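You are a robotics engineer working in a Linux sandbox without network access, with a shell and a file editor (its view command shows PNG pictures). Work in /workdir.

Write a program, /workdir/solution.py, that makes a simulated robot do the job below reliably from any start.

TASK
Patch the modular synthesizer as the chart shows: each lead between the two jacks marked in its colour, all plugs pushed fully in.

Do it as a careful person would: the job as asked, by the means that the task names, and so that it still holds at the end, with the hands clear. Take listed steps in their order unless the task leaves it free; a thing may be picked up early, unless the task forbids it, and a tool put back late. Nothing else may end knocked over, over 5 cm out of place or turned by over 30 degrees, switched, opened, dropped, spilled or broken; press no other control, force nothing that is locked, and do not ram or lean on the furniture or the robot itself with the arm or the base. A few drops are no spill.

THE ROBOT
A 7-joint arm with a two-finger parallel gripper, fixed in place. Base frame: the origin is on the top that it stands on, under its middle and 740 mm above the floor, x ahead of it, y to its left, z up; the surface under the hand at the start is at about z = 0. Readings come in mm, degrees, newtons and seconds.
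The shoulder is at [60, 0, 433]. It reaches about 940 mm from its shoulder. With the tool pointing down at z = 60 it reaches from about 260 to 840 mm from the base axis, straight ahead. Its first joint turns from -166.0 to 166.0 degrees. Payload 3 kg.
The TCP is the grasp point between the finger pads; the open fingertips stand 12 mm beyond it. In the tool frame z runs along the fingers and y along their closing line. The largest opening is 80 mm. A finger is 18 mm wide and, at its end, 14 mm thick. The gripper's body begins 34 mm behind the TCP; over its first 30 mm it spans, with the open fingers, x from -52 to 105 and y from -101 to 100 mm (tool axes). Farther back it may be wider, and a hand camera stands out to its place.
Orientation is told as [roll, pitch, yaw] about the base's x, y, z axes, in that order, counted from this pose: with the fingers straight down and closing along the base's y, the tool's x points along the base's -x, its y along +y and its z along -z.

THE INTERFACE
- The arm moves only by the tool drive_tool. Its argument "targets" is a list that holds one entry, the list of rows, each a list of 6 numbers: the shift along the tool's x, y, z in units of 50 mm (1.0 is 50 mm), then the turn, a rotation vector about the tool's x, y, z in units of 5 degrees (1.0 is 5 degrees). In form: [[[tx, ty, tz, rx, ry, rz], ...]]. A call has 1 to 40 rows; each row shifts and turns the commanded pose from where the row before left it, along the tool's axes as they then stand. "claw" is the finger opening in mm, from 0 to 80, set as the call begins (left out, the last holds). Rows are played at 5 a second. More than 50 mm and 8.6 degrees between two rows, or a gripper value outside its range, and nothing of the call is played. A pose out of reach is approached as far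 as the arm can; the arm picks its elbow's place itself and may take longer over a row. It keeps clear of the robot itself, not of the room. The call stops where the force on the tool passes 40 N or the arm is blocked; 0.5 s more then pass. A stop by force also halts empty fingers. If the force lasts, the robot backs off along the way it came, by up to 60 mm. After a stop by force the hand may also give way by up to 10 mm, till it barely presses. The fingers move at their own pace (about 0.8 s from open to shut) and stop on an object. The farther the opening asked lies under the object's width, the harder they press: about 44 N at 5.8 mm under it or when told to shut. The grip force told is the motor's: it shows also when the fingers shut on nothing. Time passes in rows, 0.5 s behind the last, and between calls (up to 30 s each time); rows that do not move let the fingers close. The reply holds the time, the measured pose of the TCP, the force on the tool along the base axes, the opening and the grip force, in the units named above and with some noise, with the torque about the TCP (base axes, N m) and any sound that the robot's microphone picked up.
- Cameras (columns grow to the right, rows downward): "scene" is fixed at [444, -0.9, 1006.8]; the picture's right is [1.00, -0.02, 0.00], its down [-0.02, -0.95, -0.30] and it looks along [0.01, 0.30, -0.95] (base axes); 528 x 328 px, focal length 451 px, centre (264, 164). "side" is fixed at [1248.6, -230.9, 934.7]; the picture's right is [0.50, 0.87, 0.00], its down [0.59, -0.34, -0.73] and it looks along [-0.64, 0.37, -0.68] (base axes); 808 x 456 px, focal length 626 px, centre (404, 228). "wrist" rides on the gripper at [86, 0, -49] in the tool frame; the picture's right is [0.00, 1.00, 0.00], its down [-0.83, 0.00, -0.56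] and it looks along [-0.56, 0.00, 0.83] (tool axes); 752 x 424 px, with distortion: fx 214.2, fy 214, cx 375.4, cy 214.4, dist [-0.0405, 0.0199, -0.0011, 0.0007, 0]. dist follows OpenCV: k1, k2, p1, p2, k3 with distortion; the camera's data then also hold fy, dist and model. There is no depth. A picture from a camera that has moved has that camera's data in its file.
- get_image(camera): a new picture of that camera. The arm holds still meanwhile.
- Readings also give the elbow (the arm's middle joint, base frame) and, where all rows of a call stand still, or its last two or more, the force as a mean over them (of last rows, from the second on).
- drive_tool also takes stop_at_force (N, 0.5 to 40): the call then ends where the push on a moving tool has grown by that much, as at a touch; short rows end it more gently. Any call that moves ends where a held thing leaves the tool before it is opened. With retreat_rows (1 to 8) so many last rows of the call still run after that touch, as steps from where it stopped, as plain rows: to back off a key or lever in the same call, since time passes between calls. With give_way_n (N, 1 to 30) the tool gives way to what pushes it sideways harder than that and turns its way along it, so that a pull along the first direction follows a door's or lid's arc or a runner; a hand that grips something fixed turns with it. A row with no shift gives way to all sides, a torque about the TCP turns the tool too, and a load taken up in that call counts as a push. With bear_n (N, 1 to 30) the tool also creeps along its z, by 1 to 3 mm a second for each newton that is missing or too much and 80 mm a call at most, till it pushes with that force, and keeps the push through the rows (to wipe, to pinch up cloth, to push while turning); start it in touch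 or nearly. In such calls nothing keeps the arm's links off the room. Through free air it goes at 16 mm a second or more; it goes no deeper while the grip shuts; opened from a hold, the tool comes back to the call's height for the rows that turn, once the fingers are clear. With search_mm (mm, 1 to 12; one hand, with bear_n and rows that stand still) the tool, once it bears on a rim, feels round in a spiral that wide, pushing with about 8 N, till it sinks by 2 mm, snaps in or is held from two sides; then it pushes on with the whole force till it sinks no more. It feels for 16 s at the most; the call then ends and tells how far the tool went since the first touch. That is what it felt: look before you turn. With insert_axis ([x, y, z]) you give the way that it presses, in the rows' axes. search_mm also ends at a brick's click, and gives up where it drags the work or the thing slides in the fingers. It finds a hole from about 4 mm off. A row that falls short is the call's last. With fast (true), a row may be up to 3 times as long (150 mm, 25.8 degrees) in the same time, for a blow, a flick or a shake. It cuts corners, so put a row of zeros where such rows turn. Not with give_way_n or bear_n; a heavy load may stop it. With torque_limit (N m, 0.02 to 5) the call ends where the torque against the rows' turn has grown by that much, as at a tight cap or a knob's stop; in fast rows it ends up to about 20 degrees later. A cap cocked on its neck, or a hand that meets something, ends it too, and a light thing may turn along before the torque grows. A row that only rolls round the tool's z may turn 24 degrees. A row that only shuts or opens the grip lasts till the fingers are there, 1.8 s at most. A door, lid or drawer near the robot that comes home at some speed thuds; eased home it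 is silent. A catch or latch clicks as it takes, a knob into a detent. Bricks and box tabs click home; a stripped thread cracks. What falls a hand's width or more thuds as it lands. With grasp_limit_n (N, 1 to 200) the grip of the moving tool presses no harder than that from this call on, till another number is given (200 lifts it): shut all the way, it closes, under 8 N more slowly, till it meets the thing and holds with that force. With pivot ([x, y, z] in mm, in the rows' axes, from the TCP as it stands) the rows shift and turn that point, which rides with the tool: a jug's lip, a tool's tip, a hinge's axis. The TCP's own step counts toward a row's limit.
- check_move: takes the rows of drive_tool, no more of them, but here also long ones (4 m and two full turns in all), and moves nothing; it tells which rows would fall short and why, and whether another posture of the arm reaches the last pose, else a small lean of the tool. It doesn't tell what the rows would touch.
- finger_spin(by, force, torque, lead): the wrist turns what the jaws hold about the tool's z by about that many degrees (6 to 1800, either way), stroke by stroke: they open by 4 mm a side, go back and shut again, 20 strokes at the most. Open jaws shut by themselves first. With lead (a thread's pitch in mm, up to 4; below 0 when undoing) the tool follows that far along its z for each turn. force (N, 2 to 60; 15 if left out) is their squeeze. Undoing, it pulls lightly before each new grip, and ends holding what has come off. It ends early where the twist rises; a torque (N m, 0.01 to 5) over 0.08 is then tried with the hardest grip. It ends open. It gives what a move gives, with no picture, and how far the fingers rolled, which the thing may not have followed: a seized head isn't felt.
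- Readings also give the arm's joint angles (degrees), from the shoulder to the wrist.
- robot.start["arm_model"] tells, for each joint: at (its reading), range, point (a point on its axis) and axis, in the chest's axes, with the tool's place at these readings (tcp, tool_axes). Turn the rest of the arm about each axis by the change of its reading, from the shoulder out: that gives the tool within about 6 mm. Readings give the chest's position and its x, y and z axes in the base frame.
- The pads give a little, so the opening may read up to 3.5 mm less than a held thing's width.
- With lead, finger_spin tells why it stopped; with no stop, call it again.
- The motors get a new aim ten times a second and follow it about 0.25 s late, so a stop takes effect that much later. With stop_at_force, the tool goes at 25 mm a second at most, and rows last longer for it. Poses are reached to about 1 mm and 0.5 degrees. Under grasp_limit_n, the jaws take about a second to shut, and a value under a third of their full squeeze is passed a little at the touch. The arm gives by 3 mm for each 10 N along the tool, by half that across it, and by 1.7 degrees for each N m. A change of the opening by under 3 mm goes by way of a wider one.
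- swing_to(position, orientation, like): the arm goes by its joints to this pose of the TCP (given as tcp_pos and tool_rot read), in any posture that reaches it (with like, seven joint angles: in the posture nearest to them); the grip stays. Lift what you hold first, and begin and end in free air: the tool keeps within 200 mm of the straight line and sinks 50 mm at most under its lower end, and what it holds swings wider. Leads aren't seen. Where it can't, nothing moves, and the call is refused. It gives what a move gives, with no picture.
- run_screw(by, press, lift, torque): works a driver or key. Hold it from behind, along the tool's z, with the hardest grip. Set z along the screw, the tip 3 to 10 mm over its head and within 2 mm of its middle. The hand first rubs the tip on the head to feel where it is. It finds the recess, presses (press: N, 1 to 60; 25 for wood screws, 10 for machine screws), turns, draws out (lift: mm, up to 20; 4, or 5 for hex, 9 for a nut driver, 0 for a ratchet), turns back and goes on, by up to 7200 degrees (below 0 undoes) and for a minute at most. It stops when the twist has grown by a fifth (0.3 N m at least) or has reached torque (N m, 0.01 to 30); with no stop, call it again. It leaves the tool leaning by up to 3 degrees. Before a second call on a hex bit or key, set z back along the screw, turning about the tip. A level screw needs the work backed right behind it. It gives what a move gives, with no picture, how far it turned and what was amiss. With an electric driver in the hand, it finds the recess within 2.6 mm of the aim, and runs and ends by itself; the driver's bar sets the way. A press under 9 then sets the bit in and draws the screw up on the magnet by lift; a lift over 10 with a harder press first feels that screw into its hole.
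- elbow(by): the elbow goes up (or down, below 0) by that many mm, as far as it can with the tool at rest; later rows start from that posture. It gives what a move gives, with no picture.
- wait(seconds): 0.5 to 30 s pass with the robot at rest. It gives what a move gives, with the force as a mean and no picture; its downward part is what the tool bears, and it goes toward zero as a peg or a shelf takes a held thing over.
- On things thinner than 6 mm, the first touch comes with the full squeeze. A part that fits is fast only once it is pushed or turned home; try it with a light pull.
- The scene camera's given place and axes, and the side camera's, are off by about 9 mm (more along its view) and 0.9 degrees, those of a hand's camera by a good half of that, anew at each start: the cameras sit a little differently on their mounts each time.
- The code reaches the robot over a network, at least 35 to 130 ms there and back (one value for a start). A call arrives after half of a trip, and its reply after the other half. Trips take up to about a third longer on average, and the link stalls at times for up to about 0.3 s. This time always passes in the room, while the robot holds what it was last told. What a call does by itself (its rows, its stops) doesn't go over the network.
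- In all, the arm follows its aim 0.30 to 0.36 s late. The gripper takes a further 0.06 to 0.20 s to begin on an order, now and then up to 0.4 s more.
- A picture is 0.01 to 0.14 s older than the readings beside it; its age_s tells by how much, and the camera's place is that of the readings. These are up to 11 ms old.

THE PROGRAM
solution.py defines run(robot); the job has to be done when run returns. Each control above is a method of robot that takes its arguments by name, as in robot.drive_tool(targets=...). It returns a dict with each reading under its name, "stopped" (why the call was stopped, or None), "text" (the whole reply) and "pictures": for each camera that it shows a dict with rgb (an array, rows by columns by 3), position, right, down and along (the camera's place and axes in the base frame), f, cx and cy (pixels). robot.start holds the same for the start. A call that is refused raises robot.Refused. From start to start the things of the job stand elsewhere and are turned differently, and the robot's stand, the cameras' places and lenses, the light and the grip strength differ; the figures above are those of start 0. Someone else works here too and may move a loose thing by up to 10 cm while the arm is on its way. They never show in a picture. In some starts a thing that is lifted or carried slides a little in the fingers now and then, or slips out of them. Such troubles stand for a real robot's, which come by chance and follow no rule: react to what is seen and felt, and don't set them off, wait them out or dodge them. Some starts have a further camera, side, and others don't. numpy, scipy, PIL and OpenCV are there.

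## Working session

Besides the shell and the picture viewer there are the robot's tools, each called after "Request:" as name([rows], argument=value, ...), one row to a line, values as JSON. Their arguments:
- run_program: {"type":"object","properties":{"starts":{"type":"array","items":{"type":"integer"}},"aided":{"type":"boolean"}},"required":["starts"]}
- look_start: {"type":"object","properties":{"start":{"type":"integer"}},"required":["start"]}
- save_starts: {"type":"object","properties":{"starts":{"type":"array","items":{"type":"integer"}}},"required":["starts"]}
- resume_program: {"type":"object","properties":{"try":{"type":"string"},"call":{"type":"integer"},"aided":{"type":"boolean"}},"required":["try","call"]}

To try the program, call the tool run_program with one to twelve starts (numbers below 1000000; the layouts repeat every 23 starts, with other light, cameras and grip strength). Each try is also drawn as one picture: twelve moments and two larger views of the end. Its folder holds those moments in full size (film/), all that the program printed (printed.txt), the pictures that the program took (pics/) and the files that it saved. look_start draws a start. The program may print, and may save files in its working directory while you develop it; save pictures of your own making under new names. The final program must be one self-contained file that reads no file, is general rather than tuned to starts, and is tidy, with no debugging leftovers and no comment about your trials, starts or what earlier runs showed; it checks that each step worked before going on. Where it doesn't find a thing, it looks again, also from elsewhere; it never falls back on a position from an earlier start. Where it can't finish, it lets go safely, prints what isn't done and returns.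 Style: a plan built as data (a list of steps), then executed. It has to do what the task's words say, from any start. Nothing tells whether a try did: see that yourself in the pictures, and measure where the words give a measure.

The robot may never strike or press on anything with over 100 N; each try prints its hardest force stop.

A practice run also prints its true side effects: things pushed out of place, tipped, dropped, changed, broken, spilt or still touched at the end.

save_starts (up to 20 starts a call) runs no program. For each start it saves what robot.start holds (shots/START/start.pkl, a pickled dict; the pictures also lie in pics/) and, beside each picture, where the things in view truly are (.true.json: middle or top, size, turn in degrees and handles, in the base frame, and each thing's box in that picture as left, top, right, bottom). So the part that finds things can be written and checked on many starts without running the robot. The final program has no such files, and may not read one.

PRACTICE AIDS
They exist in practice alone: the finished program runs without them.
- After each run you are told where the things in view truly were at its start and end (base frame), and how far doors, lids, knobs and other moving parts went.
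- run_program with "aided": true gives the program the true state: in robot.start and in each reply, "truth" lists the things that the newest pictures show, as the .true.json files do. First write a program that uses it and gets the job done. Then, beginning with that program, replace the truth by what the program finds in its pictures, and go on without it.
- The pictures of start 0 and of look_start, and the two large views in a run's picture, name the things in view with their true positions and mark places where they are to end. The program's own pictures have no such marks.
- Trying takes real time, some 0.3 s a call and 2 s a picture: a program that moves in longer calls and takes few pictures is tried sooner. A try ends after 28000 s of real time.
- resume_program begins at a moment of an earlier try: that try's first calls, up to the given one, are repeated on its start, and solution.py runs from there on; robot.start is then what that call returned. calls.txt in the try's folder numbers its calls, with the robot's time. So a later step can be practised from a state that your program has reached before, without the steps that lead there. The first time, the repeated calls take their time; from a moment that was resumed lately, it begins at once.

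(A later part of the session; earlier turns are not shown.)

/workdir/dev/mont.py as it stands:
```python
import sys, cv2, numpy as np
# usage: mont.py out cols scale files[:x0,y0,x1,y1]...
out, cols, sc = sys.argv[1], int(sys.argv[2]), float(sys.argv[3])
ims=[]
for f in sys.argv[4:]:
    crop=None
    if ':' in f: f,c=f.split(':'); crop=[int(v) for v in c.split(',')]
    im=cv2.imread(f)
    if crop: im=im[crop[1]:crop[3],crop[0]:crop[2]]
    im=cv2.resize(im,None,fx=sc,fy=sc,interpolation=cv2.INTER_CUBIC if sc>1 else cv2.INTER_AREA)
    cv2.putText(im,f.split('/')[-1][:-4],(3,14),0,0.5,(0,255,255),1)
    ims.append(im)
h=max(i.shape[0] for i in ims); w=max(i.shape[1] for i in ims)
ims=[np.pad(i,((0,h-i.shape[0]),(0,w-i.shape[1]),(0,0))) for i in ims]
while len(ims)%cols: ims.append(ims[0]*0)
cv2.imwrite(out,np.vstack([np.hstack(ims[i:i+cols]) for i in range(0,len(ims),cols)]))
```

```bash
cd /workdir && cat src/l_job.py src/dbg.py src/g_room.py
```

```text
# ---------------------------------------------------------------- the job

class Patcher:
    """The steps that handle the leads. Each looks, acts and looks again until it has worked."""

    def __init__(self, robot):
        self.bench = Bench()
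        self.hand = Hand(robot, self.bench)
        self.eyes = Eyes(self.hand)
        self.left_at = {}           # colour: where a loose plug of that lead was left
        self.unplugged = []         # jacks whose plug has been taken out again

    def find_plugs(self, colour):
        points = self.bench.table.lead(colour)
        plugs = self.eyes.find_plugs(colour, self.left_at.get(colour, np.median(points, 0) if len(points) else None))
        note(COLOURS[colour], 'open', self.bench.open_jacks(colour), [(self.bench.synth.from_base(p.shoulder).astype(int).tolist(), round(wrapped(p.heading - self.bench.front)), round(p.pitch)) for p in plugs], clock(self), draw(self, plugs))  #D
        self.hand.untwist()
        return plugs

    def put_down(self):
        """Puts the held lead where a plug of it is easy to pick up."""
        colour = self.hand.holding.colour
        self.left_at[colour] = (lay_out if self.bench.anchor(colour) is None else stretch_out)(self.hand)

    def let_go(self):
        """Frees the hand after a trouble, putting down what it still holds."""
        hand = self.hand
        if hand.holding and hand.opening > 0.4:
            try:
                hand.go(hand.pose.shifted(25 * UP), 3, stop_at_force=20)
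                self.put_down()
            except Trouble as trouble:  #D
                note('  TROUBLE in let_go', trouble); hand.set_down()  #D
            except Trouble:
                hand.set_down()
        else:
            hand.release(max(hand.opening + 4, 16) if hand.opening < 70 else 80)
            hand.go(hand.pose.drawn_back(30), 10, stop_at_force=10)

    def persist(self, colour, attempt, times):
        """Repeats an attempt on a lead until it returns True."""
        reason = "it keeps lying badly"
        for _ in range(times):
            try:
                if attempt(self.find_plugs(colour)):
                    return
            except Trouble as trouble:
                troubled(self, trouble)  #D
                reason = str(trouble)
                self.let_go()
                self.eyes.check_synth()
        raise Trouble(reason)

    def is_caught(self, colour):
        return bool(self.bench.caught_under_case(colour, self.hand.pose.at))

    def clean_grasp(self, colour, plugs):
        """A grasp on a loose plug, or else on the cord, that takes nothing else along."""
        bench = self.bench
        cord = [(point, heading, None) for point, heading in bench.table.cord(colour) if bench.off_case(point) > 10]
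        if bench.anchor(colour) is not None:
            cord = [(point, heading + 180 * ((plug.shoulder - point) @ toward(heading) < 0), None)
                    for point, heading, _ in cord for plug in plugs if length(point - plug.shoulder) < 110]
        return (self.hand.any_grasp(colour, places_on(plugs), (0, 20)) or self.hand.any_grasp(colour, cord, (0, 20))
                or self.hand.any_grasp(colour, places_on(plugs) + cord, (35, 48)))

    def lay_anew(self, grasp):
        """Takes a lead, draws it from under the case if need be, and puts it down in the open."""
        caught = self.bench.caught_under_case(grasp.colour, grasp.pose.at)
        self.hand.take(grasp)
        if caught:
            pull_from_under_case(self.hand, caught)
        self.put_down()
        if caught:
            self.eyes.check_synth()

    def grasp_on_neighbour(self, colour):
        """A grasp on another loose lead that lies on or right beside this one."""
        bench, lead = self.bench, cKDTree(self.bench.table.lead(colour))
        neighbours = [other for other in bench.patch if other != colour and bench.open_jacks(other)
                      and lead.query(bench.table.lead(other))[0].min(initial=np.inf) < 20]
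        return next(filter(None, (self.clean_grasp(other, self.eyes.loose_plugs(other)) for other in neighbours)), None)

    def rearrange(self, colour, plugs):
        """Does the simplest thing that gets a lead to lie better."""
        hand, anchor = self.hand, self.bench.anchor(colour)
        socket = None if anchor is None else Socket(self.eyes, colour, anchor)
        if grasp := self.clean_grasp(colour, plugs) or self.grasp_on_neighbour(colour):
            self.lay_anew(grasp)
        elif socket and socket.sides() and self.unplugged.count(anchor) < 2:
            note('  UNPLUG', anchor)  #D
            self.unplugged.append(anchor)
            socket.unplug()
            self.left_at[colour] = trail_toward(hand, anchor)
            socket.plug_in()
        elif grasp := hand.any_grasp(colour, places_on(plugs), litter=np.inf):
            self.lay_anew(grasp)
        elif stroke := find_stroke(hand, colour):
            rake(hand, *stroke)
        else:
            raise Trouble("the lead cannot be taken anywhere")

    def free(self, colour):
        """Gets a lead out from under the case."""
        def attempt(plugs):
            if not self.is_caught(colour):
                return True
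            self.rearrange(colour, plugs)
            return False

        self.persist(colour, attempt, 9)

    def pick_up(self, colour, grasp):
        """Takes a plug with the tool leaning. Returns it in tool axes."""
        hand = self.hand
        grasp = hand.leaning_grasp(colour, self.eyes.close_look(colour, grasp))
        if grasp is None:
            raise Trouble("the plug cannot be picked up as it lies")
        held = grasp.plug.in_tool(hand.take(grasp))
        return Plug(held.shoulder * (1, 0, 1), held.way * (1, 0, 1) / length(held.way[::2]))

    def can_stay(self, colour, plug, jack):
        """Whether a plug may be left lying while its lead's other plug goes to this jack."""
        bench = self.bench
        return (length(level(plug.shoulder - bench.jack(jack))) < 300
                and bench.awkwardness(level(plug.shoulder)[None], level(plug.way)[None], colour)[0] < 60
                and not any(bench.table.overlap(other, colour) > 1 for other in bench.patch if other != colour))

    def plug(self, colour, jack):
        """Plugs a loose end of a lead into a jack."""
        def attempt(plugs):
            nonlocal missed
            staying = [plug for plug in plugs if len(plugs) == 2 and self.can_stay(colour, plug, jack)][:1]
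            grasps = (self.hand.leaning_grasp(colour, plug) for plug in sorted(plugs, key=lambda plug: plug in staying))
            grasp = None if missed or self.is_caught(colour) else next(filter(None, grasps), None)
            missed = grasp is not None
            if grasp is None:
                self.rearrange(colour, plugs)
                return False
            held = self.pick_up(colour, grasp)
            missed = False
            if staying and grasp.plug not in staying:
                self.left_at[colour] = staying[0].shoulder
            elif self.bench.anchor(colour) is None:
                self.left_at[colour] = trail_toward(self.hand, jack)
            Socket(self.eyes, colour, jack, held).plug_in()
            return True

        missed = False              # whether the last try at picking a plug up has failed
        self.persist(colour, attempt, 9)

    def inspect(self):
        """Looks at every plug from the front; presses those that stand out, and notes those that are gone."""
        bench, eyes = self.bench, self.eyes
        pictures = eyes.look_at(bench.synth, [((x, -205, 175), -90 + x / 6, -22) for x in (120, 40, -40, -90)])
        views = [(picture, jacks) for picture in pictures if (jacks := eyes.jacks_in(picture)) is not None]
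        if len(views) < 2:
            raise Trouble("the panel does not show")
        gaps = {(colour, jack): [gap for picture, places in views if np.isfinite(gap := eyes.gap_at(picture, colour, places[jack]))]
                for colour, jacks in bench.patch.items() for jack in jacks}
        note('INSPECT', {j: np.round(g, 1).tolist() for (_, j), g in sorted(gaps.items(), key=lambda i: i[0][1])})  #D
        bench.plugged = {jack for (_, jack), seen in gaps.items() if seen}
        bench.update()
        for (colour, jack), seen in gaps.items():
            if seen and np.median(seen) > SEATED_GAP:
                Socket(eyes, colour, jack).press_again(np.median(seen))

    def upper_first(self):
        """The colours: a lead before those that lie under it, and else those before the synthesizer first."""
        def cost(colours):
            return sum(under[first, later] + 0.5 * (remote[first] > remote[later])
                       for first, later in combinations(colours, 2))

        table, before = self.bench.table, self.bench.synth.to_base((-40, -230, 0))
        under = {(lower, upper): table.overlap(upper, lower) for lower, upper in permutations(self.bench.patch, 2)}
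        remote = {colour: length(table.lead(colour) - before).min(initial=1000) for colour in self.bench.patch}
        return min(permutations(self.bench.patch), key=cost)

    def plan_freeing(self):
        return [Step(f"free the {COLOURS[colour]} lead from under the case", self.free, (colour,))
                for colour in self.upper_first() if self.is_caught(colour)]

    def plan_plugging(self):
        """Lead by lead; but a jack that the hand reaches across its right neighbour comes before that one."""
        def is_reached_from_right(jack):
            return any(wrapped(heading - bench.front) > 10 for heading in Socket(self.eyes, wanted[jack], jack).sides()[:1])

        def first_for(jack):
            return first_for(jack - 1) if jack - 1 in early and jack - 1 not in order else jack

        bench, order = self.bench, []
        wanted = {jack: colour for colour in self.upper_first() for jack in bench.open_jacks(colour)}
        early = set(filter(is_reached_from_right, wanted))
        while left := [jack for jack in wanted if jack not in order]:
            second_ends = [jack for done in order[::-1] for jack in left if wanted[jack] == wanted[done]]
            order.append(first_for(([jack for jack in second_ends if first_for(jack) == jack] + second_ends + left)[0]))
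        note('order', order)  #D
        return [Step(f"plug the {COLOURS[wanted[jack]]} lead into jack {jack + 1}", self.plug, (wanted[jack], jack))
                for jack in order]

    def plan_round(self):
        """One go at all the jacks that are still open."""
        if not any(map(self.bench.open_jacks, self.bench.patch)):
            return []
        return [Step("find the leads", self.eyes.survey),
                Step("see which leads are caught under the case", self.plan_freeing),
                Step("choose the order of the jacks", self.plan_plugging),
                Step("check the plugs", self.inspect)]


@dataclass(frozen=True)
class Step:
    """A part of the plan. Its action may return further steps, which are then taken next."""
    name: str
    action: Callable
    arguments: tuple = ()
    vital: bool = False


def execute(plan):
    """Takes the steps in turn; gives up at a vital one that fails."""
    for step in plan:
        try:
            note('==', step.name)  #D
            execute(step.action(*step.arguments) or [])
        except Trouble as trouble:
            note('FAILED', step.name, trouble)  #D
            print(f"Could not {step.name}: {trouble}.")
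            if step.vital:
                return


def run(robot):
    patcher = Patcher(robot)
    STATE.append(patcher)  #D
    eyes, bench = patcher.eyes, patcher.bench
    plan = [Step("find the synthesizer", eyes.find_synth, vital=True),
            Step("find the chart", eyes.find_chart, vital=True),
            Step("measure the panel", eyes.calibrate, vital=True),
            Step("read the chart", eyes.read_chart, vital=True),
            Step("patch the leads", patcher.plan_round),
            Step("patch what is left", patcher.plan_round),
            Step("patch what is still left", patcher.plan_round),
            Step("take the hand clear", patcher.hand.go_home)]
    execute(plan)
    missing = [name for colour, name in enumerate(COLOURS) if not bench.patch or bench.open_jacks(colour)]
    print("Not patched: " + ", ".join(missing) if missing else "All leads are patched.")
import builtins, pickle, time
def note(*a):
    with open('log.txt', 'a') as f: builtins.print(*a, file=f)
np.set_printoptions(precision=1, suppress=True, linewidth=200)
SHARE=[0]; KEPT=[]; TRUTH=[]; NF=[0]
def keep(s, reply):
    TRUTH[:] = reply.get('truth') or []
def clock(s): return 't=%.0f' % s.hand.clock+' call=%d'%CALLS[0]
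def film(s):
    if TRUTH and 'side' in s.robot.start['pictures']: s.robot.get_image(camera='side')
def compare(s, colour, plug, tag):
    T=[t for t in TRUTH if t['name']==COLOURS[colour]+' plug']
    if not T: return
    t=min(T,key=lambda t:length(t['centre']-plug.behind(10)))
    note('    [%s] est-true'%tag, plug.behind(10)-t['centre'], 'tilt est %.1f true'%(90+plug.pitch), t['tilt'])
def draw(s, plugs):
    M=s.bench.table; RGB=np.array([[0,220,255],[255,90,40],[30,30,255],[60,200,0]])
    im=np.ascontiguousarray(np.where(M.inland[::2,::2,None]>0,120,60)*(1-M.cover[::2,::2].sum(2,keepdims=True).clip(0,1))+M.cover[::2,::2]@RGB)
    px=lambda p: tuple(((M.frame.from_base(p)[:2]-M.LOW)/2).astype(int))
    for p in s.bench.cloud[::7]: cv2.circle(im,px(p),0,(0,0,0),-1)
    for q in plugs: cv2.line(im,px(q.shoulder),px(q.behind(-20)),(255,255,255),2)
    NF[0]+=1; cv2.imwrite('map%02d.png'%NF[0],im[::-1].clip(0,255).astype(np.uint8)); return 'map%02d'%NF[0]
STATE=[]; CALLS=[0]; TROUBLES=[0]; LIMIT=6
class Abort(Exception): pass
def troubled(s, trouble):
    note('  TROUBLE', trouble, s.hand.joints, clock(s)); film(s.hand); TROUBLES[0]+=1
    if TROUBLES[0]>=LIMIT: raise Abort()
class Counting:
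    def __init__(s, robot): s.r=robot; s.start=robot.start; s.Refused=robot.Refused
    def __getattr__(s, name):
        def call(**k):
            CALLS[0]+=1; reply=getattr(s.r,name)(**k)
            if reply.get('heard') and 'snap' not in str(reply['heard']): note('   heard', reply['heard'], 'call', CALLS[0])
            if 'force' in str(reply.get('stopped')) and 'as was asked' not in str(reply.get('stopped')): note('   FORCE STOP', CALLS[0], str(reply['stopped'])[:90], {a:b for a,b in k.items() if a!='targets'})
            if reply.get('clock',0)>1700: raise Abort()
            return reply
        return call
_run=run
def run(robot):
    try: _run(Counting(robot))
    except Abort: note('ABORTED')
    finally:
        s=STATE[0]; pickle.dump(dict(mount=s.eyes.mount,synth=(s.bench.synth.x,s.bench.synth.y,s.bench.synth.yaw)),open('state.pkl','wb')); note('END',sorted(s.bench.plugged),clock(s),'cpu %.0f'%time.process_time())
def lack(amount, wanted):
    return np.maximum(wanted - amount, 0)


def arcs(headings, bends, spans):
    """Level arcs from the origin, as 21 points each, that start with these headings and bend by so much."""
    steps = toward(headings[:, None] + np.outer(bends, np.linspace(0, 1, 20))) * np.reshape(spans, (-1, 1, 1)) / 20
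    return np.insert(steps.cumsum(1), 0, 0, axis=1)


class Bench:
    """What is known of the workplace, and what follows from it for the hand."""

    def __init__(self):
        self.synth = self.chart = self.table = None
        self.patch = {}             # colour: the two jacks that the chart marks
        self.plugged = set()        # jacks that hold their plug
        self.tried = []             # colour and place of each plug that has been put down

    def update(self):
        self.solids = [self.synth.to_base(part) for part in CASE] + [STAND]
        if self.chart:
            self.solids.append(self.chart.to_base(BOARD))
        self.solids += [self.jack(jack) + STANDING_PLUG for jack in self.plugged]
        self.cloud = np.vstack(self.solids + [self.synth.to_base(KNOBS), POST, self.table.clutter])
        self.footprints = cKDTree(self.cloud[:, :2])

    def jack(self, jack):
        return PANEL.to_base(self.synth, JACKS[jack])

    def open_jacks(self, colour):
        return [jack for jack in self.patch[colour] if jack not in self.plugged]

    def anchor(self, colour):
        """The jack that holds an end of this lead, or None."""
        return next((jack for jack in self.patch[colour] if jack in self.plugged), None)

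    @property
    def front(self):
        return self.synth.yaw - 90

    def off_case(self, points):
        """Distance of points from the case, seen from above."""
        return length(np.maximum(abs(self.synth.from_base(points)[..., :2]) - (154, 71), 0))

    def floor(self, point):
        return PANEL_Z if self.off_case(point) == 0 else 0.0

    def shows(self, picture, points):
        """Whether the picture shows all these points on the table or on the panel."""
        solids = self.solids[len(CASE):] if points[0, 2] > PANEL_Z else self.solids
        return np.all(picture.sample(picture.outside(solids), points))

    def clearance(self, pose, opening):
        """Least distance of the hand from anything but the table and the loose leads."""
        points = (self.cloud - pose.at) @ pose.axes
        wrist = length(self.cloud - pose.wrist).min() - WRIST_RADIUS
        points = points[(abs(points - (30, 0, -140)) < (110, 130, 180)).all(1)]
        boxes = hand_boxes(opening)[:, None]
        gaps = np.maximum(boxes[..., ::2] - points, points - boxes[..., 1::2])
        return (length(np.maximum(gaps, 0)) + np.minimum(gaps.max(2), 0)).min(initial=min(wrist, 28))

    def is_clear(self, poses, opening, margin):
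        return all(self.clearance(pose, opening) > margin for pose in poses)

    def raised_clear(self, pose, opening, margin):
        """This pose, lifted until the hand has room."""
        while self.clearance(pose, opening) < margin and pose.at[2] < 500:
            pose = pose.shifted(5 * UP)
        return pose

    def outward(self, point):
        """Direction away from the case at a point beside it."""
        beside = self.synth.from_base(level(point))
        beyond = (beside - np.clip(beside, (-153, -70, 0), (153, 70, 0))) @ self.synth.axes
        return beyond / length(beyond)

    def caught_under_case(self, colour, start):
        """The points at which a wholly loose lead goes under the case, in their order from `start` on."""
        points, distances = self.table.along_lead(colour, start)
        gaps = self.off_case(points)
        touching = (gaps > 0) & (gaps < 7) & (distances > 0) & (self.anchor(colour) is None)
        return list(points[touching][np.minimum(distances, 1000 + length(points - start))[touching].argsort()])

    def other_leads(self, colour):
        loose = [other for other in range(len(COLOURS)) if other != colour]
        return cKDTree(np.vstack([self.table.lead(other)[::5] for other in loose] + [SHOULDER]))

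    def litter(self, grasp):
        """Area of the leads under and between the open fingers, but for the piece they are to take."""
        pose, half = grasp.pose, grasp.opening / 2 + 15
        x, y = np.meshgrid(np.arange(-11, 13), np.arange(-half, half + 0.5))
        spots = level(pose.at) + np.outer(x, toward(pose.heading)) + np.outer(y, toward(pose.heading + 90))
        covered = np.array([self.table.at(self.table.cover[..., colour], spots) > 0.5 for colour in range(len(COLOURS))])
        if grasp.opening:
            covered[grasp.colour] &= abs((spots - pose.at) @ toward(grasp.heading + 90)) > 8.5
        return covered.sum()

    def awkwardness(self, spots, ways, colour, short=20):
        """How hard a plug would be to pick up at these places, or up to so far short of them; 0 is best."""
        likely = spots - np.multiply.outer(np.linspace(0, short, 4), ways)
        costs = (lack(self.footprints.query(spots[:, :2])[0], 130) + 2 * lack(self.table.at(self.table.inland, spots), 70)
                 + lack(self.footprints.query((spots - 90 * ways)[:, :2])[0], 80)
                 + 2 * lack(self.other_leads(colour).query(likely)[0].min(0), 40 + short / 3))
        costs += sum(lack(length(spots - place), 70) for tried, place in self.tried if tried == colour and short > 20)
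        for turn in (-25, 25):
            turned = Rotation.from_euler("z", turn, degrees=True).apply(ways)
            stretch, bend = posture(spots + 15 * UP, (turned - UP) / np.sqrt(2))
            costs += 0.5 * (lack(stretch, 255) + lack(670, stretch)) + lack(bend, LEAST_BEND + 5)
        return costs

    def track_from(self, colour, jack, longest):
        """The arc from a jack to the best place for the loose plug of the lead in it."""
        turns, bends, spans = np.array(list(product(range(-90, 91, 6), (0, -45, 45, -90, 90), range(longest, 199, -20)))).T
        tracks = level(self.jack(jack)) + arcs(self.front + turns, bends, spans)
        costs = (self.awkwardness(tracks[:, -1], toward(self.front + turns + 0.8 * bends), colour, 100)
                 + 0.4 * (longest - spans) + 0.1 * abs(turns) + 0.25 * abs(bends))
        k = costs.argmin(); note('  spot', self.synth.from_base(tracks[k, -1])[:2].round(), turns[k], bends[k], spans[k], 'cost %.0f' % costs.min())  #D
        return tracks[costs.argmin()]

    def track_for(self, colour):
        """The arc on the table along which a hanging lead is best laid out."""
        headings, bends = np.array(list(product(range(0, 360, 20), (-170, -110, -55, 0, 55, 110, 170)))).T
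        shapes = arcs(headings, bends, CORD_LENGTH + 20)
        ends = self.synth.to_base([(x, y, 0) for x in range(-200, 321, 40) for y in range(-330, -179, 30)])
        tracks = np.vstack(ends[:, None, None] + shapes - shapes[:, -1:])
        some, ways = tracks[:, ::2], tracks[:, -1] - tracks[:, -5]
        costs = (2 * lack(self.table.at(self.table.inland, some), 70) + 2 * lack(self.off_case(some), 90)
                 + lack(length((some - SHOULDER)[..., :2]), 300) + lack(700, length((some - SHOULDER)[..., :2]))).max(1)
        best = costs.argsort()[:600]
        costs = (costs[best] + self.awkwardness(tracks[best, -1], ways[best] / length(ways[best])[:, None], colour, 50)
                 + 2 * lack(self.footprints.query(some[best, :, :2])[0], 70).max(1)
                 + lack(self.other_leads(colour).query(some[best])[0], 60).mean(1))
        note('  track', self.synth.from_base(tracks[best[costs.argmin()]][::10])[:, :2].round().tolist(), 'cost %.0f' % costs.min())  #D
        return tracks[best[costs.argmin()]]
```

```bash
cd /workdir; cat dev/lg.sh; dev/lg.sh runs/021_start11; echo; dev/lg.sh runs/021_start18
```

```text
#!/bin/bash
# brief log
grep -v 'est-true\|taken at.*width [789]\|in hand: match 0.[89]\|in hand: match 1\|peck 0.0 0.0.*depth \([789]\|10\)\|push.*snap\|gap/match\|^  local\|^  spot\|^  track\|^  untw\|^   ->\|^== plug\|^  side\|^patch\|^calib\|^== [cfrm][ieh]\|^== [pts][aeh]\|^== free' /workdir/runs/$1/log.txt | sed -E 's/\[(-?[0-9.]+, ){6}-?[0-9.]+\]//; s/ +/ /g; s/, /,/g; s/ litter 6//; s/call=/c/; s/\. / /g' | cut -c1-${2:-130}
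grep: /workdir/runs/runs/021_start11/log.txt: No such file or directory
grep: /workdir/runs/runs/021_start18/log.txt: No such file or directory
```

```bash
cd /workdir && dev/lg.sh 021_start11; echo; dev/lg.sh 021_start18
```

```text
green open [5,7] [([133,-167,6],17,2),([171,-155,6],17,1)] t=48 c39 map01
 grasp green plug [ 129 -153 6.] turn 0 tilt 0
 pull at [109 -91 0.] from z 90,276 0 past 0
 SWING refused
 synth moved [-4.9 -9.1 -4.3] 0.65
green open [5,7] [([-47,-255,5],-95,0),([296,-199,2],36,-10)] t=111 c69 map02
order [5,7,3,6,0,1,4,2]
green open [5,7] [([-47,-255,5],-95,-1),([296,-199,1],37,-11)] t=117 c75 map03
 SWING refused
green open [7] [([-89,-218,5],-71,0)] t=194 c126 map04
red open [3,6] [([-189,-206,5],37,-1),([-221,-230,5],37,1)] t=243 c161 map05
 grasp red cord [-335 -85 -0.] turn 180 tilt 46
 taken at [ 0.2 0.7 -0.1] z 15.0 width 1.3
red open [3,6] [([140,-224,6],97,3),([130,-235,7],84,5)] t=294 c186 map06
 grasp red cord [ -49 -206 -0.] turn 0 tilt 0
 taken at [-0.2 0.4 0.1] z 12.4 width 2.8
red open [3,6] [([142,-184,4],124,-2),([126,-169,5],140,-2)] t=342 c211 map07
 grasp red cord [ 49 -256 -0.] turn 0 tilt 0
 taken at [-0.6 0.3 0.3] z 12.6 width 2.7
red open [3,6] [([140,-269,5],57,-1),([148,-250,5],73,0)] t=388 c236 map08
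 grasp red plug [ 128 -262 6.] turn 0 tilt 0 litter inf
 TROUBLE the hand met something above the lead t=405 c240
red open [3,6] [([140,-269,6],58,0),([148,-250,5],74,0)] t=420 c252 map09
 grasp red plug [ 128 -262 6.] turn 0 tilt 0 litter inf
 TROUBLE the hand met something above the lead t=436 c256
red open [3,6] [([140,-269,5],57,0),([148,-250,5],74,-1)] t=451 c268 map10
 grasp red cord [ 54 -226 -0.] turn 0 tilt 0
 taken at [-0.2 0.2 0.2] z 12.5 width 2.8
red open [3,6] [([204,-245,6],94,3),([202,-262,5],87,3)] t=498 c293 map11
 grasp red plug [ 190 -246 6.] turn 0 tilt 0 litter inf
 TROUBLE the hand met something above the lead t=511 c297
red open [3,6] [([202,-262,6],87,2),([205,-245,6],93,2)] t=527 c309 map12
 grasp red plug [ 188 -262 6.] turn 0 tilt 0 litter inf
 TROUBLE the hand met something above the lead t=541 c313
red open [3,6] [([202,-262,6],88,2),([205,-244,6],95,1)] t=557 c325 map13
 grasp red plug [ 187 -262 6.] turn 0 tilt 0 litter inf
 TROUBLE the hand met something above the lead t=571 c329
FAILED plug the red lead into jack 4 the hand met something above the lead
red open [3,6] [([202,-262,6],88,2),([205,-243,5],97,0)] t=587 c341 map14
 grasp red plug [ 187 -262 5.] turn 0 tilt 0 litter inf
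 TROUBLE the hand met something above the lead t=600 c345
ABORTED
END [5,7] t=600 c346 cpu 44

yellow open [0,2] [([-138,-171,6],-18,3),([-175,-158,6],-18,4)] t=48 c39 map01
 RAKE [-155 -176 15.] -8 49 -93.46752209006996
 raked 23.929643438660193 stopped in row 9: the force on the tool changed by as much as was asked; the commanded pose now lies on 
yellow open [0,2] [([-176,-159,6],-18,4),([-128,-174,6],-10,4)] t=84 c60 map02
 RAKE [-152 -176 15.] -8 40 -101.46752209006996
 raked 83.51882500355164 stopped in row 23: the force on the tool changed by as much as was asked; the commanded pose now lies on 
yellow open [0,2] [([-42,-173,5],24,4),([-175,-158,8],-17,7)] t=121 c85 map03
 grasp yellow plug [ -49 -160 4.] turn 180 tilt 18
 FORCE STOP 90 stopped in row 6: the force on the tool passed its limit at 40 N (the readings are from af {'stop_at_force': 2.5}
 pull at [-84 -92 0.] from z 94,107 35 past 0
 heard thud call 93
 TROUBLE the cord did not come out from under the case (stopped in row 21: the held thing left the tool; the commanded pose is now
 synth moved [-14.1 -6.3 6.2] 0.67
yellow open [0,2] [([21,-95,4],55,-15),([-199,-132,7],-15,6)] t=153 c105 map04
 grasp yellow plug [ 16 -91 7.] turn -48 tilt -22
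 pull at [ 12 -91 0.] from z 93,194 -22 past 0
 synth moved [-27.7 -32.4 18.3] 0.73
yellow open [0,2] [([-138,-227,5],-11,-3),([191,-316,4],27,2)] t=216 c133 map05
order [0,2,1,4,5,7,3,6]
yellow open [0,2] [([-138,-227,4],-11,-3),([191,-316,4],27,0)] t=222 c139 map06
 peck 0.0 0.0 [-0 -0.6 -0.3] depth 1.3 [-1.2 -1.4 0.9]
 peck -1.8 0.0 [ 0.5 0.2 -0.4] depth 1.2 [1 0.6 1.3]
 peck 1.8 0.0 [0.3 0.2 0.7] depth 7.3 [-1.9 2 2.8]
yellow open [2] [([-153,-203,5],-57,-3)] t=284 c181 map07
 leaning skew -9 40.0
 leaning skew 18 40.0
 peck 0.0 0.0 [ 0.5 -0.5 -1.1] depth 1.7 [-1.3 -1.1 1.4]
 peck -1.8 0.0 [0.1 0 0.3] depth 1.1 [0.8 0.5 1.7]
 peck 1.8 0.0 [-0.3 -0.4 0.3] depth 7.6 [-2.7 3.7 1.4]
blue open [1,4] [([134,-232,4],-26,-6),([170,-249,4],-26,-3)] t=346 c224 map08
 peck 0.0 0.0 [-0.1 0 0.2] depth 2.8 [-1.3 0.3 0 ]
 peck -1.8 0.0 [ 0 0 -0.] depth 1.3 [0.8 0.8 1.2]
 peck 1.8 0.0 [-1.1 -0.4 -0.3] depth 8.2 [2 1 1.7]
blue open [4] [([94,-190,6],33,0)] t=407 c267 map09
 leaning skew -18 40.0
 leaning skew -18 44.0
green open [5,7] [([143,-134,5],-10,-3),([182,-140,6],-10,-1)] t=457 c302 map10
 grasp green plug [ 146 -120 6.] turn 0 tilt 0
 pull at [152 -91 0.] from z 91,196 0 past 69
green open [5,7] [([131,-278,5],-84,0),([320,30,4],140,1)] t=520 c331 map11
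 peck 0.0 0.0 [ 0.7 -0.2 0.7] depth 1.0 [0.4 0.6 1.9]
 peck -1.8 0.0 [0.5 0.1 1 ] depth 0.8 [0 0.9 0.9]
 peck 1.8 0.0 [-0.2 0.5 0.9] depth 7.9 [-0.6 0.5 3.8]
green open [7] [([150,-238,9],-50,5)] t=587 c374 map12
 peck 0.0 0.0 [-0.1 0.4 -0.3] depth 0.2 [-0.1 0.4 1.1]
 peck -1.8 0.0 [-0.2 0.3 -0 ] depth -0.1 [-0.1 0.9 1.3]
 peck 1.8 0.0 [-0.1 -0.3 1.1] depth 0.5 [-1 -0.9 1.8]
 peck 3.6 0.0 [-0.6 -0.5 -0.3] depth 8.0 [1 0.9 4 ]
 PRESS AGAIN 7 2.0866658674836174
red open [3,6] [([-253,184,5],-20,-2),([-291,198,6],-21,1)] t=668 c434 map13
red open [6] [([71,-196,4],34,-15)] t=736 c478 map14
 grasp red plug [ 63 -184 9.] turn 0 tilt 0
red open [6] [([202,-247,4],59,-2)] t=776 c498 map15
 leaning skew 27 40.0
 leaning skew -18 40.0
 TROUBLE the hand met something above the lead t=793 c509
red open [6] [([202,-248,5],59,-1)] t=808 c521 map16
 grasp red plug [ 190 -240 6.] turn 0 tilt 0
red open [6] [([117,-289,4],24,-1)] t=850 c541 map17
 leaning skew -9 44.0
 TROUBLE the hand met something above the lead t=864 c552
red open [6] [([116,-290,6],25,1)] t=878 c564 map18
 grasp red plug [ 110 -277 6.] turn 0 tilt 0
red open [6] [([51,-290,4],-2,-3)] t=918 c584 map19
 TROUBLE the hand met something above the lead t=932 c595
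red open [6] [([51,-290,4],-2,-1)] t=946 c607 map20
 grasp red plug [ 51 -276 5.] turn 0 tilt 0
red open [6] [([19,-321,3],-3,-1)] t=983 c627 map21
 TROUBLE the hand met something above the lead t=996 c638
red open [6] [([19,-318,5],-3,0)] t=1010 c650 map22
 grasp red plug [ 20 -304 6.] turn 0 tilt 0
FAILED plug the red lead into jack 7 the hand met something above the lead
INSPECT {0: [2.0,1.5,1.4,1.1],1: [3.2,1.5,1.5,1.3],2: [0.7,0.3,1.2,0.9],3: [1.6,1.4,2.2,0.9],4: [6.6,1.2,1.1,1.1],5: [1.2,1.2,1.2,
 PRESS AGAIN 7 1.9053726067984904
order [6]
red open [6] [([-170,-217,5],-55,2)] t=1098 c712 map23
 leaning skew 9 44.0
 peck 0.0 0.0 [ 0.3 -0.2 0.1] depth 0.4 [0.7 0.2 1 ]
 peck -1.8 0.0 [-0.3 0.3 0.3] depth 0.5 [-0.3 0.8 1.9]
 peck 1.8 0.0 [-0.5 -0.4 0.2] depth 7.6 [-3 1.9 3.8]
INSPECT {0: [2.2,1.6,1.6,1.2],1: [2.7,1.4,1.4,1.4],2: [0.4,0.5,1.3,0.7],3: [1.7,1.8,2.5,1.7],4: [1.1,1.3,1.5,1.3],5: [2.9,3.5,3.9,
 PRESS AGAIN 3 1.7250608101357798
 PRESS AGAIN 6 1.8464184711643092
 PRESS AGAIN 5 3.5881436177506743
 PRESS AGAIN 7 6.574623310087706
 NO local False 0.43
END [0,1,2,3,4,5,6,7] t=1249 c827 cpu 76
```

```bash
cd /workdir && cat dev/pf.py; ls runs/021_start11 | head -40; sed -n '165,190p;236,242p' runs/021_start11/calls.txt | cut -c1-260; grep -n "track\|spot" runs/021_start11/log.txt
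```

```text
import sys,glob
def pf(run,call,before=1,after=0):
    g=[int(l.split()[0]) for l in open(f'/workdir/runs/{run}/calls.txt') if 'get_image' in l]
    f=sorted([x for x in glob.glob(f'/workdir/runs/{run}/pics/*.png') if '/000_' not in x],key=lambda x:int(x.split('/')[-1].split('_')[0]))
    k=sum(c<=call for c in g); return f[k-before:k+after]
if __name__=='__main__':
    a=sys.argv; print(' '.join(x+(':'+a[5] if len(a)>5 and 'wrist' in x else '') for x in pf(a[1],int(a[2]),int(a[3]),int(a[4]))))
calls.txt
film
film.png
log.txt
map01.png
map02.png
map03.png
map04.png
map05.png
map06.png
map07.png
map08.png
map09.png
map10.png
map11.png
map12.png
map13.png
map14.png
pics
printed.txt
solution.py
state.pkl
165 254.5 s drive_tool
166 257.0 s drive_tool
167 257.3 s check_move
168 260.7 s drive_tool
169 260.8 s check_move
170 264.6 s drive_tool
171 264.7 s check_move
172 264.8 s check_move
173 271.0 s drive_tool
174 273.9 s drive_tool
175 278.9 s drive_tool
176 281.9 s drive_tool
177 284.1 s drive_tool
178 285.4 s drive_tool
179 285.6 s check_move
180 291.9 s drive_tool
181 292.1 s get_image
182 292.2 s check_move
183 294.3 s drive_tool
184 294.4 s get_image
185 295.9 s check_move
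186 296.0 s check_move
187 299.7 s drive_tool
188 303.7 s drive_tool
189 305.6 s drive_tool
190 307.6 s drive_tool
236 396.0 s check_move
237 401.4 s drive_tool
238 405.4 s drive_tool
239 405.6 s get_image
240 407.3 s drive_tool
241 409.3 s drive_tool
242 409.4 s check_move
15:  track [[294.0, -237.0], [118.0, -161.0], [-40.0, -270.0]] cost 0
26:  spot [ -72. -325.] -24 0 305 cost 2
58:  track [[340.0, -160.0], [156.0, -234.0], [-40.0, -210.0]] cost 0
62:  track [[354.0, -154.0], [158.0, -181.0], [-0.0, -300.0]] cost 0
66:  track [[355.0, -96.0], [229.0, -240.0], [40.0, -210.0]] cost 13
76:  track [[285.0, -14.0], [300.0, -194.0], [120.0, -210.0]] cost 14
```

```bash
cd /workdir && python3 dev/mont.py v/a.png 3 1 runs/021_start11/map05.png runs/021_start11/map06.png runs/021_start11/map07.png runs/021_start11/map08.png runs/021_start11/map11.png runs/021_start11/map14.png
```

```text
(no output)
```

View /workdir/v/a.png

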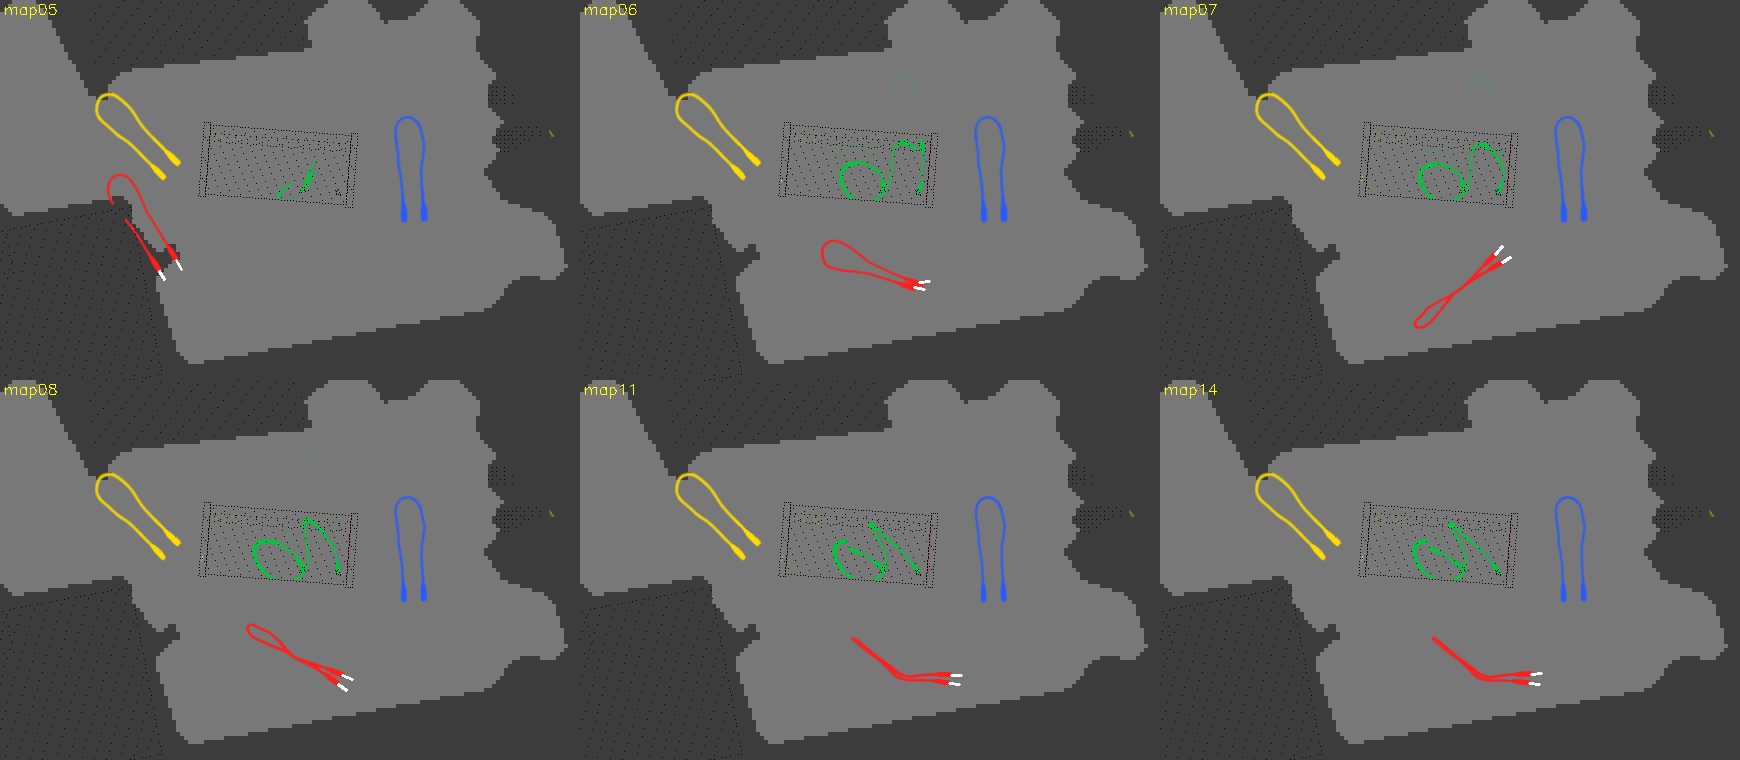

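```bash
cd /workdir && grep -n "TROUBLE\|SWING\|untwist\|->" runs/021_start18/log.txt | cut -c1-200; grep -c "SWING refused" runs/021_*/log.txt; grep -c "untwist" runs/021_*/log.txt; grep -h -B1 "SWING" runs/021_*/log.txt | head -30; python3 dev/pf.py 021_start18 596 2 1; sed -n '590,598p' runs/021_start18/calls.txt
```

```text
23:  TROUBLE the cord did not come out from under the case (stopped in row 21: the held thing left the tool; the commanded pose is now the measured one) [-45.9, 15.8, -23.9, 159.7, 12.0, 41.7, -8.9] t
154:  TROUBLE the hand met something above the lead [-71.6, 61.1, -10.9, 113.9, 28.0, -28.1, -169.9] t=793 call=509
162:  TROUBLE the hand met something above the lead [-40.8, 75.1, -43.6, 124.5, 11.6, -18.8, -104.8] t=864 call=552
169:  TROUBLE the hand met something above the lead [-34.3, 69.9, -44.7, 132.3, 24.5, -7.1, -104.4] t=932 call=595
176:  TROUBLE the hand met something above the lead [-41.2, 73.0, -41.9, 131.0, 25.3, -11.8, -105.6] t=996 call=638
runs/021_start10/log.txt:2
runs/021_start11/log.txt:2
runs/021_start16/log.txt:0
runs/021_start18/log.txt:0
runs/021_start20/log.txt:1
runs/021_start21/log.txt:0
runs/021_start7/log.txt:4
runs/021_start8/log.txt:1
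runs/021_start10/log.txt:7
runs/021_start11/log.txt:3
runs/021_start16/log.txt:5
runs/021_start18/log.txt:0
runs/021_start20/log.txt:12
runs/021_start21/log.txt:2
runs/021_start7/log.txt:14
runs/021_start8/log.txt:5
   -> [-47.8, 64.4, 143.7, 132.9, -33.6, 103.8, -179.4] None 280.2
  SWING refused
--
   -> [-95.2, 65.7, 142.3, 132.3, -35.0, 104.7, -39.8] None 553.3
  SWING refused
--
  untwist [547.3 145.1 579.9] [116.0, 29.9, -116.3, 106.3, 26.7, 88.1, -101.0] 86.3
  SWING refused
--
   -> [97.0, 46.5, -120.5, 110.2, 39.0, 96.3, -7.8] None 144.4
  SWING refused
--
   -> [-37.5, 21.7, 32.1, 158.5, 96.3, 19.1, 3.0] None 407.9
  SWING refused
--
   -> [75.1, 58.2, -130.4, 120.3, 41.5, 102.1, -114.4] None 87.6
  SWING refused
--
   -> [-62.7, 70.4, 139.6, 129.6, -40.7, 109.7, 80.6] None 420.4
  SWING refused
--
  untwist [350.8 126.4 299.7] [153.0, 46.9, -121.0, 165.4, 49.1, 55.6, 119.1] 607.9
  SWING refused
--
   -> [-102.4, 54.5, 52.4, 161.0, -122.2, 22.1, 15.8] None 712.8
  SWING refused
--
   -> [-51.3, 50.2, 144.2, 129.9, -26.6, 93.8, -2.6] None 1017.8
  SWING refused
/workdir/runs/021_start18/pics/642_wrist.png /workdir/runs/021_start18/pics/647_side.png /workdir/runs/021_start18/pics/652_wrist.png
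590 926.9 s drive_tool
591 926.9 s get_image
592 927.1 s check_move
593 927.1 s check_move
594 929.2 s drive_tool
595 931.8 s drive_tool
596 931.8 s get_image
597 933.6 s drive_tool
598 935.5 s drive_tool
```

View /workdir/runs/021_start18/film.png

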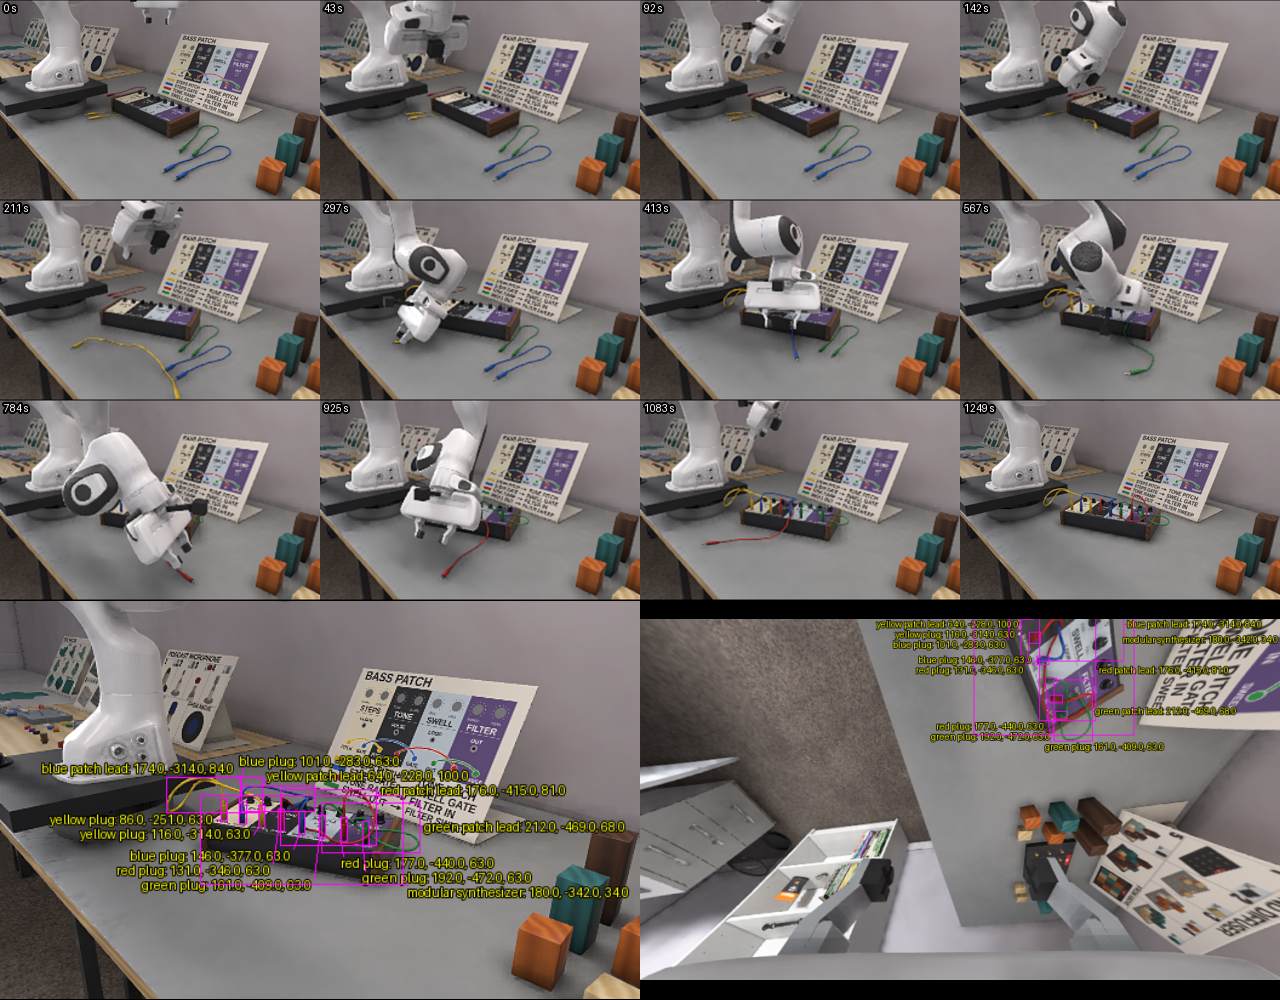

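```bash
cd /workdir && python3 dev/mont.py v/a.png 2 1 $(python3 dev/pf.py 021_start18 510 1 0) $(python3 dev/pf.py 021_start18 553 1 0) $(python3 dev/pf.py 021_start18 596 1 0) $(python3 dev/pf.py 021_start18 639 1 0)
```

```text
(no output)
```

View /workdir/v/a.png

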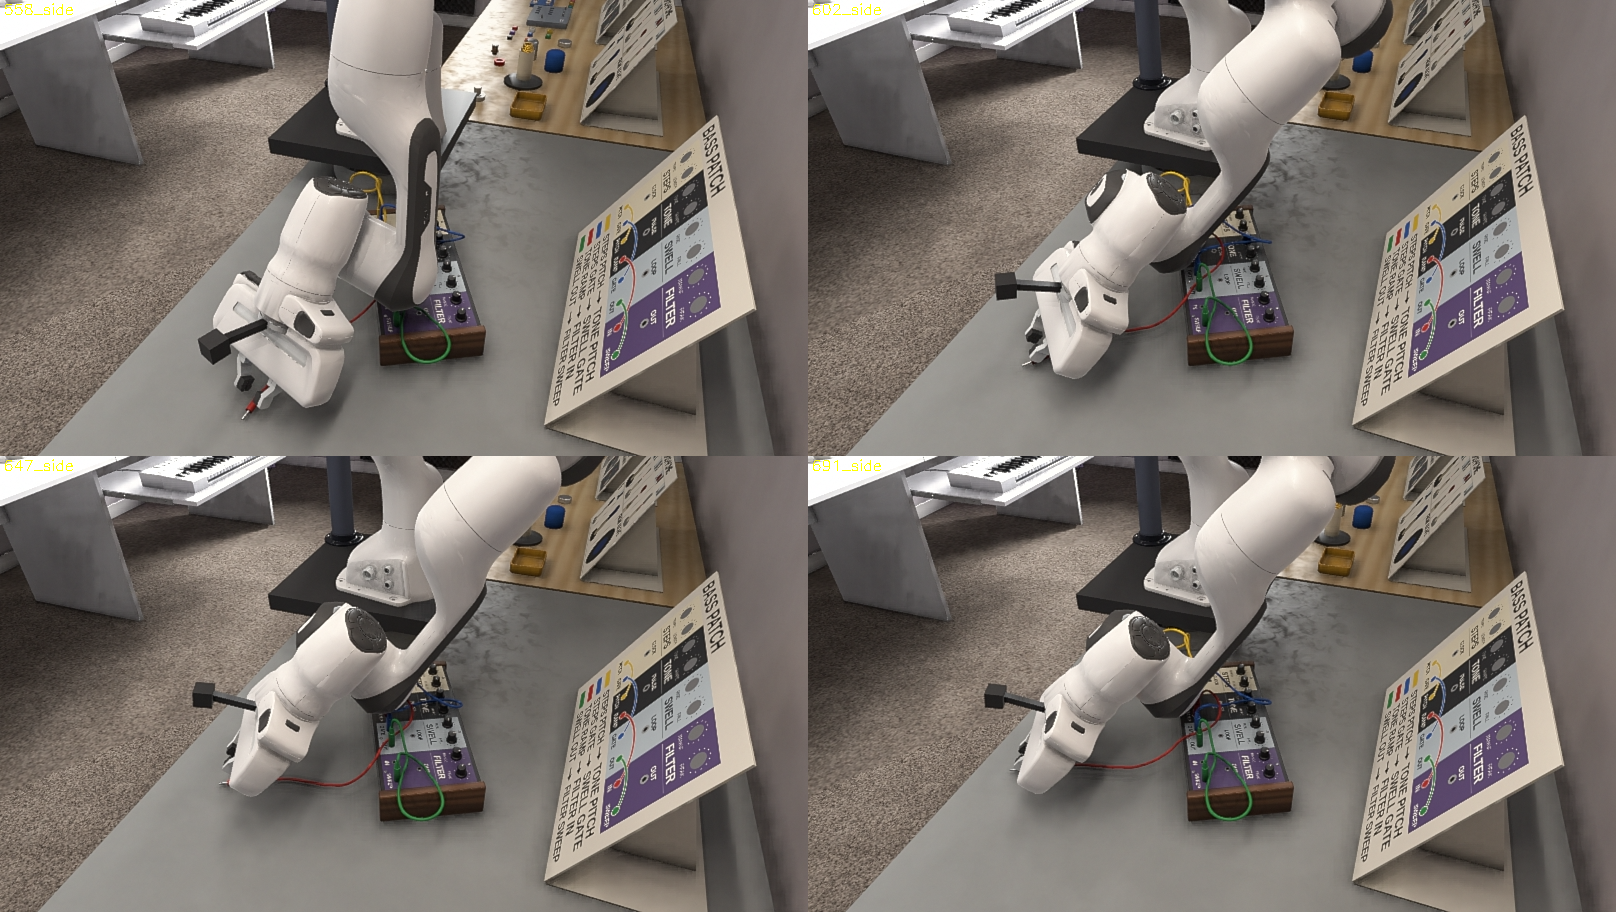

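```bash
cd /workdir && python3 dev/mont.py v/a.png 3 1 $(for c in 39 60 85 105; do python3 dev/pf.py 021_start18 $c 1 0 100,40,652,380; done) $(python3 dev/pf.py 021_start18 94 1 0):130,40,682,380 runs/021_start18/map03.png; sed -n '86,95p;106,116p' runs/021_start18/calls.txt | tr '\n' ';'; sed -n 15,32p runs/021_start18/log.txt | cut -c1-200
```

```text
86 122.2 s check_move;87 122.3 s check_move;88 126.4 s drive_tool;89 130.3 s drive_tool;90 132.1 s drive_tool;91 134.2 s drive_tool;92 136.5 s drive_tool;93 141.9 s drive_tool;94 142.0 s get_image;95 143.9 s drive_tool;106 155.2 s check_move;107 155.3 s check_move;108 159.6 s drive_tool;109 163.5 s drive_tool;110 165.4 s drive_tool;111 167.7 s drive_tool;112 170.0 s drive_tool;113 178.9 s drive_tool;114 187.4 s drive_tool;115 187.6 s check_move;116 189.9 s drive_tool;  RAKE [-152. -176.   15.] -8 40 -101.46752209006996
  raked 83.51882500355164 stopped in row 23: the force on the tool changed by as much as was asked; the commanded pose now lies on the row's line, as far along as the tool got [ 0.7 -0.1 -0.8]
yellow open [0, 2] [([-42, -173, 5], 24, 4), ([-175, -158, 8], -17, 7)] t=121 call=85 map03
  grasp yellow plug [ -49. -160.    4.] turn 180 tilt 18 litter 6
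   FORCE STOP 90 stopped in row 6: the force on the tool passed its limit at 40 N (the readings are from af {'stop_at_force': 2.5}
  taken at [0.4 0.5 0.2] z 14.7 width 7.9
  pull at [-84. -92.   0.] from z 94, 107 35 past 0
   heard thud call 93
  TROUBLE the cord did not come out from under the case (stopped in row 21: the held thing left the tool; the commanded pose is now the measured one) [-45.9, 15.8, -23.9, 159.7, 12.0, 41.7, -8.9] t=14
  synth moved [-14.1  -6.3   6.2] 0.67
yellow open [0, 2] [([21, -95, 4], 55, -15), ([-199, -132, 7], -15, 6)] t=153 call=105 map04
  grasp yellow plug [ 16. -91.   7.] turn -48 tilt -22 litter 6
  taken at [-0.7  1.   0.3] z 15.1 width 8.4
  pull at [ 12. -91.   0.] from z 93, 194 -22 past 0
  track [[342.0, -275.0], [146.0, -307.0], [-40.0, -240.0]] cost 0
  synth moved [-27.7 -32.4  18.3] 0.73
yellow open [0, 2] [([-138, -227, 5], -11, -3), ([191, -316, 4], 27, 2)] t=216 call=133 map05
== choose the order of the jacks
```

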